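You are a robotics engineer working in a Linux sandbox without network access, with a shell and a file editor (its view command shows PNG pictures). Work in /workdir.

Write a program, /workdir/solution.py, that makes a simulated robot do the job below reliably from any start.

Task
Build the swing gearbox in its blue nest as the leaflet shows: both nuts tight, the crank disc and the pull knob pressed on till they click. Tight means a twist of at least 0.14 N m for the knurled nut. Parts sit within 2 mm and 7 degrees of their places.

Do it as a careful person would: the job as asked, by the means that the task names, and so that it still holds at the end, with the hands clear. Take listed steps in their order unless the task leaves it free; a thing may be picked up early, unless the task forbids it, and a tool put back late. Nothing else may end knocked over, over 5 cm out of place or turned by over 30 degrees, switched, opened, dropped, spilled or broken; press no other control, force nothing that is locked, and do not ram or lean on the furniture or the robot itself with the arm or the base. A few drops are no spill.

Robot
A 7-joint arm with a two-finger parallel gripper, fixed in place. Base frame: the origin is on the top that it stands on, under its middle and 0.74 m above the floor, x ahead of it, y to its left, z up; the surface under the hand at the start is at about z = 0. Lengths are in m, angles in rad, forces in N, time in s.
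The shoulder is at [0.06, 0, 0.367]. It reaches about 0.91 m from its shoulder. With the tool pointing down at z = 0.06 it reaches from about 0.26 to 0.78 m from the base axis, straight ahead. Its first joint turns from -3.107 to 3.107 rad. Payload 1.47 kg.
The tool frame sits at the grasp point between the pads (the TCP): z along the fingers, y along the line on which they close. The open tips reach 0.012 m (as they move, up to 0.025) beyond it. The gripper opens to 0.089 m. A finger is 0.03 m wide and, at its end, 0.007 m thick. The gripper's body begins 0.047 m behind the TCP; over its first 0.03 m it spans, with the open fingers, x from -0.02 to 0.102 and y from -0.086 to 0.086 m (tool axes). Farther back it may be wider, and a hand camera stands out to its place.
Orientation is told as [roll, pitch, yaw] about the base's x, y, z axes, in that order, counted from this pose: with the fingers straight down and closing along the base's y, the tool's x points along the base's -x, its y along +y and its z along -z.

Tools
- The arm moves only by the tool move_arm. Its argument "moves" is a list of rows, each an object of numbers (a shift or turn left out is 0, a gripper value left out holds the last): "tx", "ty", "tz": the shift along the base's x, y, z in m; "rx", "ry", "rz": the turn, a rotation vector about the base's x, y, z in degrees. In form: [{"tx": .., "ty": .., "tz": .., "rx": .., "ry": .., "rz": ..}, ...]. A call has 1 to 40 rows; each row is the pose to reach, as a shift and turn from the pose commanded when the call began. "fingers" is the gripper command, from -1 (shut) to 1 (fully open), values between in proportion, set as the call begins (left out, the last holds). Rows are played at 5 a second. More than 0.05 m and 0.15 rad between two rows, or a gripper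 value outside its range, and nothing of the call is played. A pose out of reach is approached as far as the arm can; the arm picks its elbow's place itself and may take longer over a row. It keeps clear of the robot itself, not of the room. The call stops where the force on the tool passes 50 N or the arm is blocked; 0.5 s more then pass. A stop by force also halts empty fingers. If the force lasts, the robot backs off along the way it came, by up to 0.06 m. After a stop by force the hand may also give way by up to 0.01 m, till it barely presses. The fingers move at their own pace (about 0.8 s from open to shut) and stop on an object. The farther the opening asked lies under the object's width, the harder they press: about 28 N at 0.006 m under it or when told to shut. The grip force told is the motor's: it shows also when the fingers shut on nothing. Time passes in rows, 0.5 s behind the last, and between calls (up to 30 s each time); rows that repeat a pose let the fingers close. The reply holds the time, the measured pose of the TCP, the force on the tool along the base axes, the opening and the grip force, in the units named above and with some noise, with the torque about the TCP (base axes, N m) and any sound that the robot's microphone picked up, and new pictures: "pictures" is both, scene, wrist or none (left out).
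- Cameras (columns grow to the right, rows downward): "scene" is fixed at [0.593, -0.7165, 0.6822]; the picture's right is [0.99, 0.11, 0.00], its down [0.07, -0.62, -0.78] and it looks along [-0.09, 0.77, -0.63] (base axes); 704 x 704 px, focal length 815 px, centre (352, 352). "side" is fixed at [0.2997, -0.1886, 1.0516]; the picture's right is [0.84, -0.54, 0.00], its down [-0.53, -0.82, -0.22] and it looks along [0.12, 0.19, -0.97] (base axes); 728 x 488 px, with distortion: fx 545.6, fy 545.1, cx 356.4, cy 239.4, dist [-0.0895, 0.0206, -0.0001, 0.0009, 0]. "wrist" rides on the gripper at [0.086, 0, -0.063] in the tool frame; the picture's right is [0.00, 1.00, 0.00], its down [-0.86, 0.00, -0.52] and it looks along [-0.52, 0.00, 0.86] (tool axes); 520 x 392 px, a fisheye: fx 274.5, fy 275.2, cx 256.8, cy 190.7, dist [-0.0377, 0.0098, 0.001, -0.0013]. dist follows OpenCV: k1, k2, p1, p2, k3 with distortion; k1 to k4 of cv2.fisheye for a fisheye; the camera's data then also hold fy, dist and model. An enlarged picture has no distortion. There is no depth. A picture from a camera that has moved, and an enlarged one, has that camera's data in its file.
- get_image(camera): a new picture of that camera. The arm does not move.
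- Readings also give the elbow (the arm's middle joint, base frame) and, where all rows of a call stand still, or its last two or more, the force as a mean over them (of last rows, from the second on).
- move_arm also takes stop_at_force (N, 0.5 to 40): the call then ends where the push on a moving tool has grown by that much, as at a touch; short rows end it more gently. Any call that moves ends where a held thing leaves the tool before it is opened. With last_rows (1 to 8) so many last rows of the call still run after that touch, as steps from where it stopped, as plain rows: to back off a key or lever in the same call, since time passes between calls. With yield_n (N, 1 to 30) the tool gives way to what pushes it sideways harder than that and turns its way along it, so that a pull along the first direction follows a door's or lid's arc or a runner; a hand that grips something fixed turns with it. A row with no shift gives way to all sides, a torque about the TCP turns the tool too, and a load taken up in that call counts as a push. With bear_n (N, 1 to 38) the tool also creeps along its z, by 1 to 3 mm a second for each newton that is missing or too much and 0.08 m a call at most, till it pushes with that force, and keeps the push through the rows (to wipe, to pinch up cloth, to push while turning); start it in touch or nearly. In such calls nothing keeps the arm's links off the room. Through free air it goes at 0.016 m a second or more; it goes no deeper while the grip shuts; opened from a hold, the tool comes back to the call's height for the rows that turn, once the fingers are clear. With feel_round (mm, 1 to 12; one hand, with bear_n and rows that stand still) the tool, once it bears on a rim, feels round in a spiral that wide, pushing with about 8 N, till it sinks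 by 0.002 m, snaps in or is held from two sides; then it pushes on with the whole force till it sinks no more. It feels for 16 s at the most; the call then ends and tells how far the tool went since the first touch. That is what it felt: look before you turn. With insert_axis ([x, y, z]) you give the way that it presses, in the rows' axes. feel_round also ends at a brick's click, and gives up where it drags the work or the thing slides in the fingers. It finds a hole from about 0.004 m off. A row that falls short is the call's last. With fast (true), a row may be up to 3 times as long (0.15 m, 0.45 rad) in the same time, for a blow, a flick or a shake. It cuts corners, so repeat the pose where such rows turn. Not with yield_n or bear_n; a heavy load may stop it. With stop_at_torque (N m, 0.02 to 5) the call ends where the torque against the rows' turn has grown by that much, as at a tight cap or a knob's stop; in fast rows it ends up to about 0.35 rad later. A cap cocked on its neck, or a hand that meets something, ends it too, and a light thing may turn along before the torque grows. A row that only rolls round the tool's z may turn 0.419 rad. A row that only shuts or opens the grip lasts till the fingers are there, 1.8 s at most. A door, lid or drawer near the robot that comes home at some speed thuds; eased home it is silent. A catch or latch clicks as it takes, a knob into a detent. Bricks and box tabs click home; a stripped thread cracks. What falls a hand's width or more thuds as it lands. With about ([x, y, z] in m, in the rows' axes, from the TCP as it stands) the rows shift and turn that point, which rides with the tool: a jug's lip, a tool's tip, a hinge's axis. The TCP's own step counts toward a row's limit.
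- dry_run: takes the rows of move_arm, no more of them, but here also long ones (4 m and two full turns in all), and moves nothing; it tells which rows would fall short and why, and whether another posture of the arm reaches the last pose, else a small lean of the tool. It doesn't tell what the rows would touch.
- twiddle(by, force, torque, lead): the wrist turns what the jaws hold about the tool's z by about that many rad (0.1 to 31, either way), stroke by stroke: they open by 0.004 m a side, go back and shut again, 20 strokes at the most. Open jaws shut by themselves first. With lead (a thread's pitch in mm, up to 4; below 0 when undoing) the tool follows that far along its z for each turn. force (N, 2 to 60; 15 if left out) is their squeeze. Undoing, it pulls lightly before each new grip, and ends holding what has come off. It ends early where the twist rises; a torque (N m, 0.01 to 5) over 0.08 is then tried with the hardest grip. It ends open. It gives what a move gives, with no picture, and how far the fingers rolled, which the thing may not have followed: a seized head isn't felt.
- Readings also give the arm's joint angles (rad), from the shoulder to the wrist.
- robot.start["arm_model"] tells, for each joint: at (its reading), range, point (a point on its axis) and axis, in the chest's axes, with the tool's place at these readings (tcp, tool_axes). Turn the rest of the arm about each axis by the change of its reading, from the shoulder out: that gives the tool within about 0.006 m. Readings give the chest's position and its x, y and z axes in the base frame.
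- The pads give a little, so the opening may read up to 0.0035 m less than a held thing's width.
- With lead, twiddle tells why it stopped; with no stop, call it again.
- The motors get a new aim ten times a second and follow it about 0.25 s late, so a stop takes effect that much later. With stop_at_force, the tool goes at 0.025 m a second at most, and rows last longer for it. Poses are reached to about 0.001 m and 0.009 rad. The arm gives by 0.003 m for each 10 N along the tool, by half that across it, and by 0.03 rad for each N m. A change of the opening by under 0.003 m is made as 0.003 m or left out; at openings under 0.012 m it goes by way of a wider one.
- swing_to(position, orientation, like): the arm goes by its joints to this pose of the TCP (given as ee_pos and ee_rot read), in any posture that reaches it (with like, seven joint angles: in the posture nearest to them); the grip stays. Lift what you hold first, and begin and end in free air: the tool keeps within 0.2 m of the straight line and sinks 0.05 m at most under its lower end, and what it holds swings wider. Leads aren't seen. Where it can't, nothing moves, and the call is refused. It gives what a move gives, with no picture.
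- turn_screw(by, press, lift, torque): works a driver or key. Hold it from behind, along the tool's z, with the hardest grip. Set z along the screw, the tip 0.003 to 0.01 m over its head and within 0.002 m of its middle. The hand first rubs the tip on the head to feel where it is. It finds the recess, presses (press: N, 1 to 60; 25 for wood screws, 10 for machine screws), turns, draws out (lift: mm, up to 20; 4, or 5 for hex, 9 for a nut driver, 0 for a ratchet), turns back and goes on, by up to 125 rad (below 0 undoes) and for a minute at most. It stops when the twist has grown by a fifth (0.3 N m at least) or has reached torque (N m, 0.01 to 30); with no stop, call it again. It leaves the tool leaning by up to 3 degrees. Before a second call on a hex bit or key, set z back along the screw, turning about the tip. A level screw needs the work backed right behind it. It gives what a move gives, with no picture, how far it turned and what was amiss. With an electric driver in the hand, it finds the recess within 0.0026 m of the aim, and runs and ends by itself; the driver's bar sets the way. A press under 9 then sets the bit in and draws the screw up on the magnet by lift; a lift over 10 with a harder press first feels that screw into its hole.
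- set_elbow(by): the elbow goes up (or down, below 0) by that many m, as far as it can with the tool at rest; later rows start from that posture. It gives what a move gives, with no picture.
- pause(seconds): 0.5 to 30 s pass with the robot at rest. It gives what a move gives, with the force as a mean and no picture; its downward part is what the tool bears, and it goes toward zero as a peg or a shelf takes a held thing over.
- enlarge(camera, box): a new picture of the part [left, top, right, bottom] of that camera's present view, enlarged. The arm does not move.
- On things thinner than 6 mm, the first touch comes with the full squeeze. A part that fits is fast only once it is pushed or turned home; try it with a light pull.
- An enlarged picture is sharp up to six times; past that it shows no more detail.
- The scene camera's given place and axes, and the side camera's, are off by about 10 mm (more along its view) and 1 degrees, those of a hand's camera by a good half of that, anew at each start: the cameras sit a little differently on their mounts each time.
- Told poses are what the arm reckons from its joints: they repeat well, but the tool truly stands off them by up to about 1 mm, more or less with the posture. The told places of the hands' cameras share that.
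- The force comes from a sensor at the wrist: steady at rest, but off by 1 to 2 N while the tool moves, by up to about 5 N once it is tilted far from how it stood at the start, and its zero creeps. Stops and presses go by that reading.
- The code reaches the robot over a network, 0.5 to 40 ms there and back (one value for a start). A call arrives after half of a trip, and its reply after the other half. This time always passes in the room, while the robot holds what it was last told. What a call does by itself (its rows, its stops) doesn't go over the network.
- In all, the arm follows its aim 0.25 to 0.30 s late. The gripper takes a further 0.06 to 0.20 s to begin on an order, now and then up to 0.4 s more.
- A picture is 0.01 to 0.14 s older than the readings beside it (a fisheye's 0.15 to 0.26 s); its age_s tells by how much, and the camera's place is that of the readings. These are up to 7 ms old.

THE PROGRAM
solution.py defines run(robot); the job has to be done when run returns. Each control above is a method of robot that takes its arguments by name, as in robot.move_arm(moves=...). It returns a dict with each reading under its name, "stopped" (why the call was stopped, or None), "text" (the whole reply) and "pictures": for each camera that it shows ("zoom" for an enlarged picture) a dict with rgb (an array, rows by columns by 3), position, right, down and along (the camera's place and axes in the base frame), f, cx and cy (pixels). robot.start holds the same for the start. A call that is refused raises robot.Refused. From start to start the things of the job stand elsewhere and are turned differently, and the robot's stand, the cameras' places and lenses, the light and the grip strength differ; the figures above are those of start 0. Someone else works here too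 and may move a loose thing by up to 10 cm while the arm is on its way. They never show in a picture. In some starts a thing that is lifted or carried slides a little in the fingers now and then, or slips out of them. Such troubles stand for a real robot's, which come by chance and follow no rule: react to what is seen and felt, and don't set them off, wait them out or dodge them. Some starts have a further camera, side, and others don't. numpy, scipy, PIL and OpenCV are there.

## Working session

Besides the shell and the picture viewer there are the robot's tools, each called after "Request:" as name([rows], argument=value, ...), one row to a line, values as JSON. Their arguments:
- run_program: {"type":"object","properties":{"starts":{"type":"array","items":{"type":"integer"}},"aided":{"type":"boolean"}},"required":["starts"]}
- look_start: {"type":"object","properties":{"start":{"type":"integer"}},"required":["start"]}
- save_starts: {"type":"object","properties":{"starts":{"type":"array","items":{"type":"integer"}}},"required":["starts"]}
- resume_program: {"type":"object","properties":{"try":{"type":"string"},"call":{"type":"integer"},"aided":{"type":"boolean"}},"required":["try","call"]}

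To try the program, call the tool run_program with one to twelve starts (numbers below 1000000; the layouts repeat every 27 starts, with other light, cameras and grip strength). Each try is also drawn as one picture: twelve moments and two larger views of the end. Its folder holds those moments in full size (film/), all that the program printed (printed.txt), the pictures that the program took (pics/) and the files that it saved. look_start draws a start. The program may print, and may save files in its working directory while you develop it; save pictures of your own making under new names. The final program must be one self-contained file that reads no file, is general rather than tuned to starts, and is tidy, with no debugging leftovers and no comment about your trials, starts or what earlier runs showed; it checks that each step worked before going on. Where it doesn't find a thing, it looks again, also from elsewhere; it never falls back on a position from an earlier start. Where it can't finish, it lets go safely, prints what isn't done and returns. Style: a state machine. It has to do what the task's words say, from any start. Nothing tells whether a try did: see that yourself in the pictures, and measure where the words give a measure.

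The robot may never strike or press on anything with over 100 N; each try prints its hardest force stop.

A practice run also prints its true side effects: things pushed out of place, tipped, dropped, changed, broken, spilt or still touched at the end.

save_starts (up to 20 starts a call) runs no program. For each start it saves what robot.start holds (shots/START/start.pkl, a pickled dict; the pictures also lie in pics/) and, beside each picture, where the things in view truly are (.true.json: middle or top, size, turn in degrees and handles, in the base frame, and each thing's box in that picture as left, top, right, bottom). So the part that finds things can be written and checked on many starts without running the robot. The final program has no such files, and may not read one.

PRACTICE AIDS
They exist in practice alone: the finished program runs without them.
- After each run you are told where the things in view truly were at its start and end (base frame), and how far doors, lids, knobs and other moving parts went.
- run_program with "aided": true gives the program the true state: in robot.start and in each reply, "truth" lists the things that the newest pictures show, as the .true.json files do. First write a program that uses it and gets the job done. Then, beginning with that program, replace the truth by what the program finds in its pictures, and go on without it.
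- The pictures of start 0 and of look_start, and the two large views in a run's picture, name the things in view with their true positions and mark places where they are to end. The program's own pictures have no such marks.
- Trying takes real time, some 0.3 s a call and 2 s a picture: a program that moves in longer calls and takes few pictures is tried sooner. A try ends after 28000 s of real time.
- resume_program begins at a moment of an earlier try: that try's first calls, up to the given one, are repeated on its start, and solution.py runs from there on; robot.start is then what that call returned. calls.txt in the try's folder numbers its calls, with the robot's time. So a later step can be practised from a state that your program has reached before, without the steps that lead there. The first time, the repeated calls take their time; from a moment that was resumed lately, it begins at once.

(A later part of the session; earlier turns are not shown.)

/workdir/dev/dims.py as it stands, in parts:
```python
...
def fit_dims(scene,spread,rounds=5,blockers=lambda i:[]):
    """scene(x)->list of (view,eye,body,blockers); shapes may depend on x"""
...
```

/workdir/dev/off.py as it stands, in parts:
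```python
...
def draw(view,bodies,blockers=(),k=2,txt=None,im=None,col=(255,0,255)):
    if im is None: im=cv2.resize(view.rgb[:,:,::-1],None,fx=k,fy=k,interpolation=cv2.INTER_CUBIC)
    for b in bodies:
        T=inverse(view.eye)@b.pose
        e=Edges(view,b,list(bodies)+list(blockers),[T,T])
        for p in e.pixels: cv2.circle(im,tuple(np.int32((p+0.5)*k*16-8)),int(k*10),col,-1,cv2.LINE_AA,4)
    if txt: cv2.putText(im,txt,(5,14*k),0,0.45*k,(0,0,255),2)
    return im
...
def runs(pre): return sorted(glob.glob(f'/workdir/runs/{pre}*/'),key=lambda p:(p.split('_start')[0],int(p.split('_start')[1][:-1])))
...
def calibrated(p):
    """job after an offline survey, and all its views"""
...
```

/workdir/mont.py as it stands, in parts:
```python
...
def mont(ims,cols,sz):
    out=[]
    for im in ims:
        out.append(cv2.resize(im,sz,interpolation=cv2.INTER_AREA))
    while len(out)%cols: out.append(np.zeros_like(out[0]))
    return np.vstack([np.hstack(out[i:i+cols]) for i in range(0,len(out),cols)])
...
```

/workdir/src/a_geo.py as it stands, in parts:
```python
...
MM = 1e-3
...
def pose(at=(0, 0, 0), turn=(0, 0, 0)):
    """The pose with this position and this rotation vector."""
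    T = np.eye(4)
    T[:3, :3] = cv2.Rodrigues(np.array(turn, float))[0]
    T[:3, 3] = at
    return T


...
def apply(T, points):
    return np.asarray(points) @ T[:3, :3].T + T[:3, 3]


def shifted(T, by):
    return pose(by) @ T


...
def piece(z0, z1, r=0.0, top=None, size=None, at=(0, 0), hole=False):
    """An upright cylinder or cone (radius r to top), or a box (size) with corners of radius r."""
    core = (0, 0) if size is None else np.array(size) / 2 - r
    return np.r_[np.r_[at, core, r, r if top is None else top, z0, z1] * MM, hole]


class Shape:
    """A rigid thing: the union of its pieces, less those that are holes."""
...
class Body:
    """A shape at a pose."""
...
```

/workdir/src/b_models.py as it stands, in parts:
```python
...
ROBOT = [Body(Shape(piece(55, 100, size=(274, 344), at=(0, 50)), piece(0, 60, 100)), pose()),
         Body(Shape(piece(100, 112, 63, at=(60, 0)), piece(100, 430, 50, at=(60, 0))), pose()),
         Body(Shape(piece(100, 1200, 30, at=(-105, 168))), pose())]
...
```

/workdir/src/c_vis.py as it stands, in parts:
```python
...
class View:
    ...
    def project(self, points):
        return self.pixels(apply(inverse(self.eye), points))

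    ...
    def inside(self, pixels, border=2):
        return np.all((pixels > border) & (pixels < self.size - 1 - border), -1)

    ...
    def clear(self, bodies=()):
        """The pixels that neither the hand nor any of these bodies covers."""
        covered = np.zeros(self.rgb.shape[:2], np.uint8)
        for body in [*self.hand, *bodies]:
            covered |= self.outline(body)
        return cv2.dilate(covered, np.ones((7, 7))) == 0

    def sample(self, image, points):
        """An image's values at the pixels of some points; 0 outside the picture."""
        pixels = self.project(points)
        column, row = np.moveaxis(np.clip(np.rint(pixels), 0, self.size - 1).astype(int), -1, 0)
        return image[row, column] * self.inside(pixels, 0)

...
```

View /workdir/view/a.png

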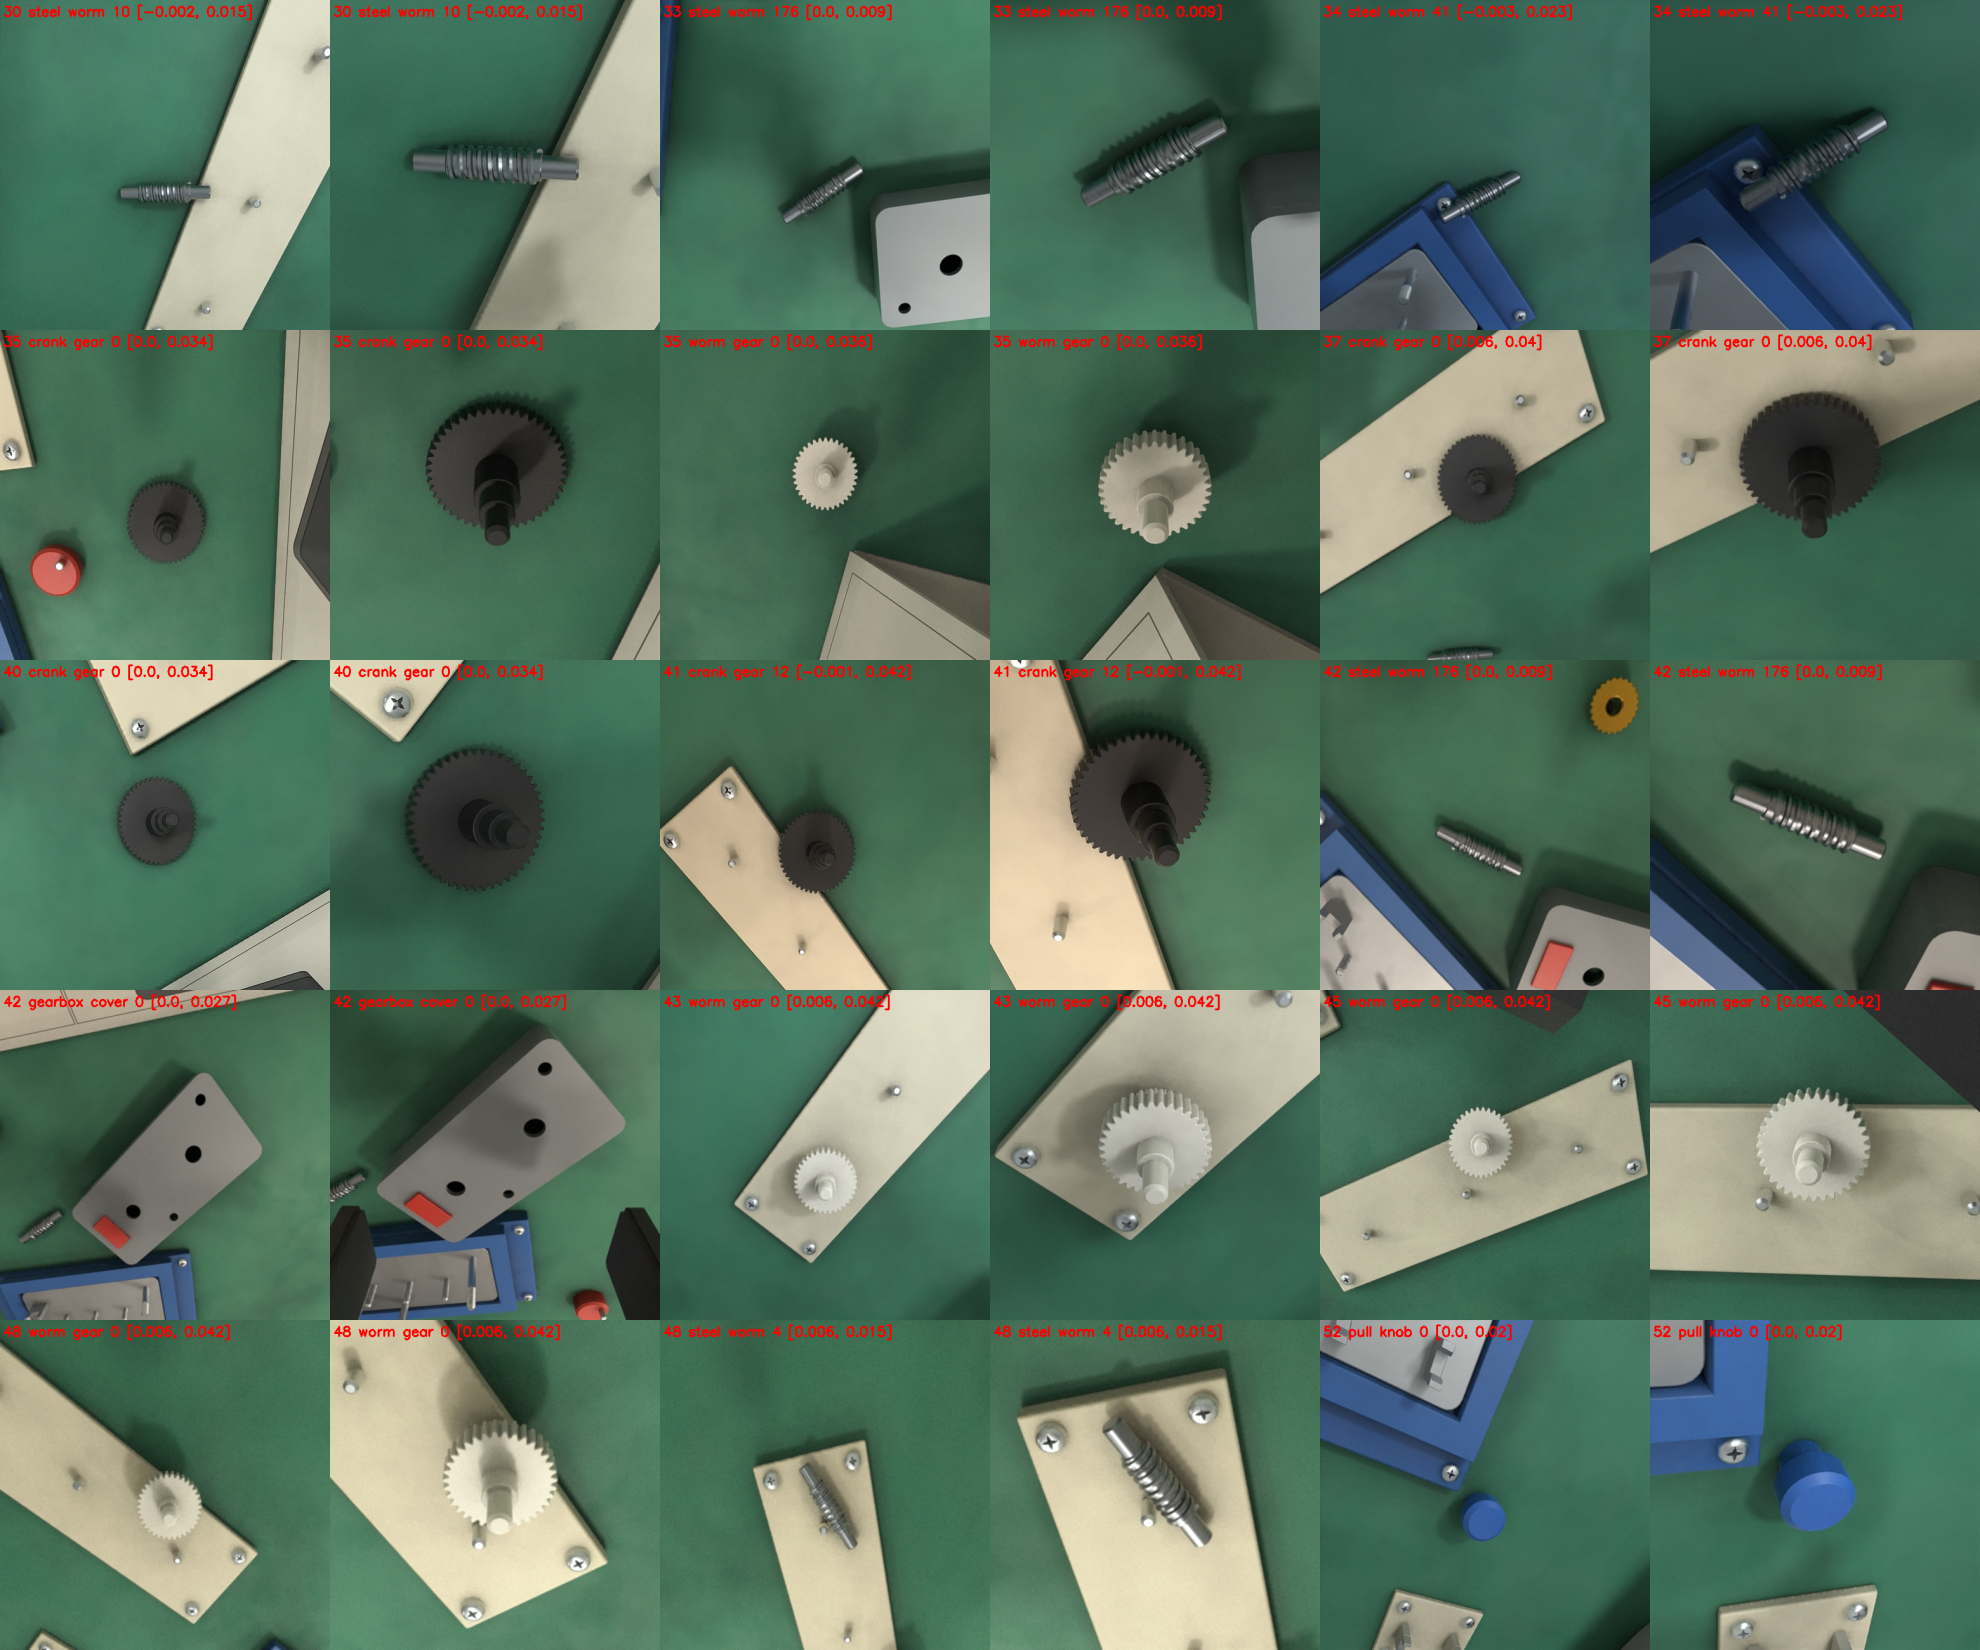

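```bash
cd /workdir; cat > dev/t_strip.py <<'E'
from dev.off import *
ims=[]
for p in runs('011'):
    j,V=calibrated(p)
    g=np.stack(np.meshgrid(np.arange(-420,400,1.)*MM,np.arange(260,-260,-1.)*MM,[0.006]),-1)[:,:,0]
    W=apply(j.nest.pose,g); best=None
    a=[]
    for v in j.overview:
        m=v.project(W).astype(np.float32); ok=v.sample(v.clear(ROBOT),W)
        a.append((cv2.remap(v.rgb[:,:,::-1],m,None,cv2.INTER_CUBIC),ok))
    im=np.where((a[0][1]&(~a[1][1]|((g[...,1]>0)==(j.overview[0].tool[:3,0]@j.nest.pose[:3,1]<0))))[...,None],a[0][0],a[1][0]*a[1][1][...,None])
    im=np.ascontiguousarray(im); cv2.putText(im,p[-3:-1],(5,30),0,1,(0,0,255),2); ims.append(im)
cv2.imwrite('view/a.png',mont(ims,3,(656,416)))
E
python -m dev.t_strip
```

```text
(no output)
```

View /workdir/view/a.png

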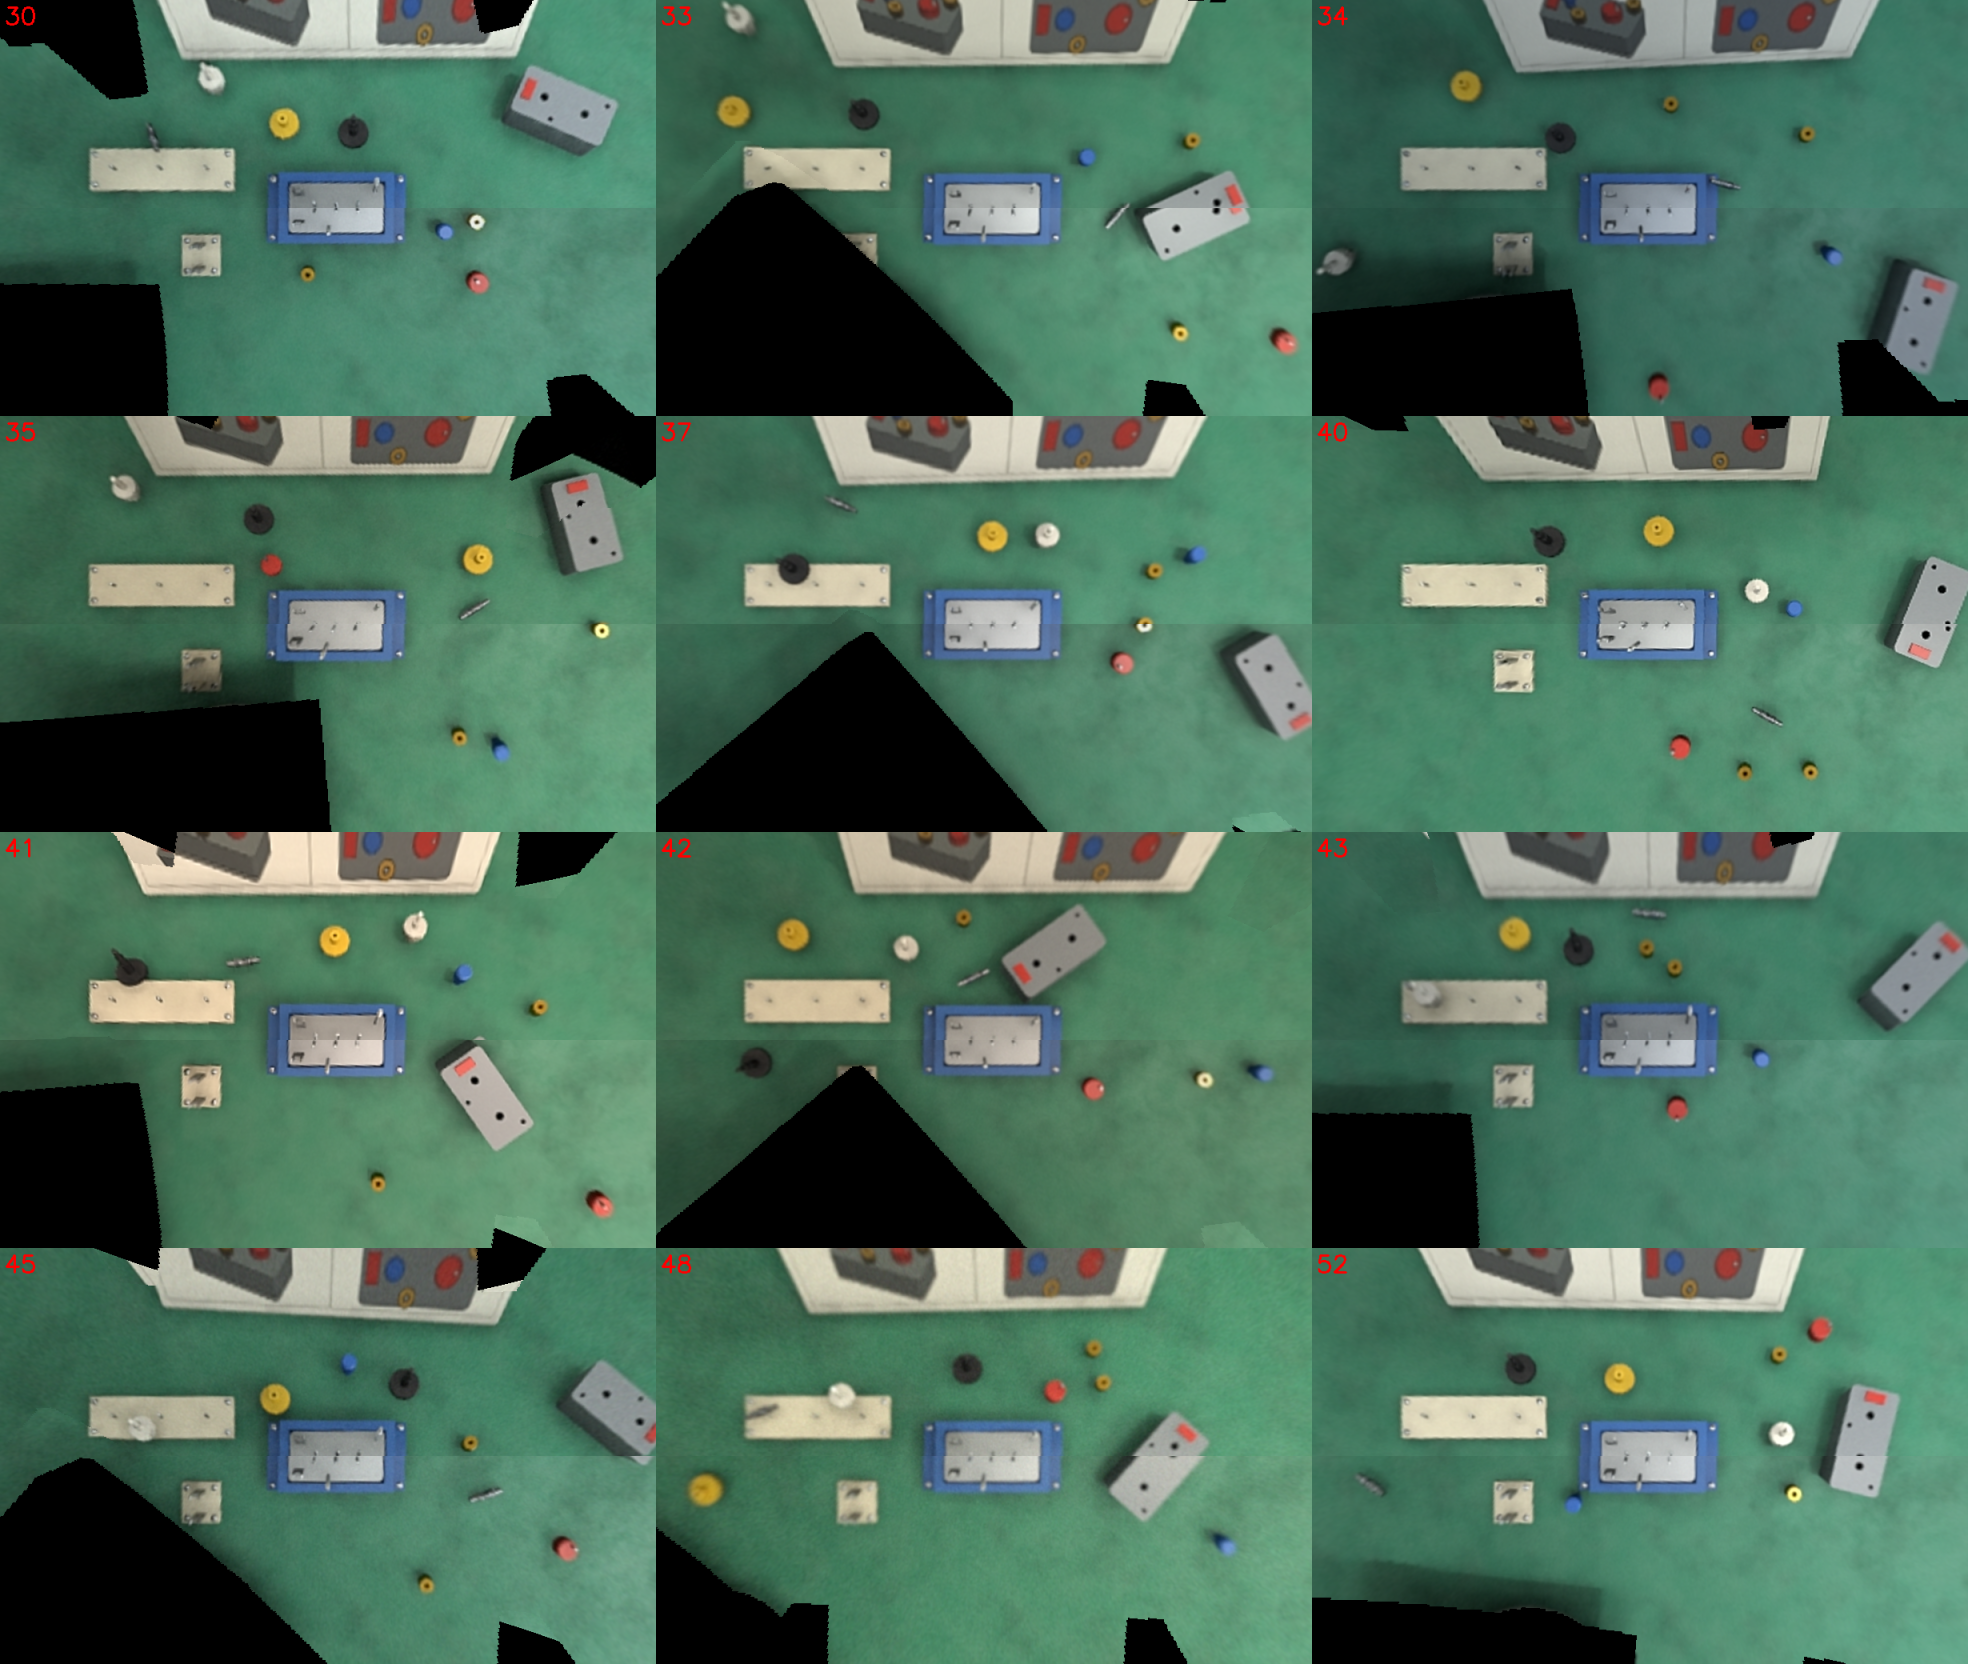

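```bash
cd /workdir; cat > dev/t_rack.py <<'E'
from dev.dims import *
from functools import lru_cache
D=dict(x=-217.5,y=48.7,l=180,w=52,h=6,px=-217.5,ps=57,py=48.7,pr=2,ph=21,sx=-168,sy=-59,sl=48,sw=52,cx=-168,cy=-59,cs=14.8,ch=17.5,ct=24.5); K=list(D)
@lru_cache(99)
def mk(t):
    d=type('d',(),dict(zip(K,t)))
    return Shape(piece(0,d.h,size=(d.l,d.w),at=(d.x,d.y)),*[piece(d.h,d.ph,d.pr,at=(d.px+k*d.ps,d.py)) for k in(-1,0,1)],
       piece(0,d.h,size=(d.sl,d.sw),at=(d.sx,d.sy)),*[piece(d.h,d.ch,size=(12.8,4),at=(d.cx,d.cy+s*d.cs)) for s in(-1,1)],
       *[piece(d.ch,d.ct,size=(3,4),at=(d.cx+x,d.cy+s*d.cs)) for x in(-4.9,4.9) for s in(-1,1)])
S=[]; R=mk(tuple(D.values()))
for p in runs('011'):
    j,V=calibrated(p)
    for v in V[4:]:
        px=v.project(apply(j.nest.pose,R.points)); 
        if v.inside(px).mean()>0.3: S.append((v,j.nest.pose))
print(len(S)); S=S[:16]
def scene(x):
    F=mk(tuple(np.array(list(D.values()))+x[:len(K)])); y=x[len(K):].reshape(-1,3)
    return [(v,v.eye,Body(F,shifted(N,d)),[]) for (v,N),d in zip(S,y)]
x,sd=fit_dims(scene,[1.5]*len(K)+[5e-4]*3*len(S),6)
print({k:(float(round(D[k]+a,2)),float(round(s,2))) for k,a,s in zip(K,x,sd)}); print(x[len(K):].reshape(-1,3)/MM)
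cv2.imwrite('view/a.png',mont([draw(v,[b],k=1) for v,_,b,_ in scene(x)],4,(480,480)))
E
python -m dev.t_rack
```

```text
10
support 0.5916734893836775
support 0.6168040055829008
support 0.6251925833928648
support 0.6350077714618657
support 0.6368971620212063
support 0.6370413008565435
{'x': (-220.19, 0.23), 'y': (50.04, 0.17), 'l': (180.96, 0.28), 'w': (52.28, 0.09), 'h': (2.31, 0.08), 'px': (-219.56, 0.24), 'ps': (57.18, 0.12), 'py': (49.58, 0.18), 'pr': (1.32, 0.04), 'ph': (19.55, 0.53), 'sx': (-170.27, 0.2), 'sy': (-59.93, 0.19), 'sl': (48.68, 0.14), 'sw': (51.87, 0.12), 'cx': (-170.38, 0.25), 'cy': (-59.89, 0.2), 'cs': (14.81, 0.04), 'ch': (14.18, 0.15), 'ct': (19.91, 0.14)}
[[ 0.12  1.28  0.94]
 [-0.76  0.31  0.45]
 [ 0.21 -1.75  1.  ]
 [-0.59 -0.33  0.78]
 [-0.22 -0.53  0.49]
 [ 1.43 -0.48  1.27]
 [-0.71 -0.14  0.78]
 [-0.38 -1.14 -0.17]
 [-0.41  0.36  0.91]
 [-0.1   0.97  0.45]]
```

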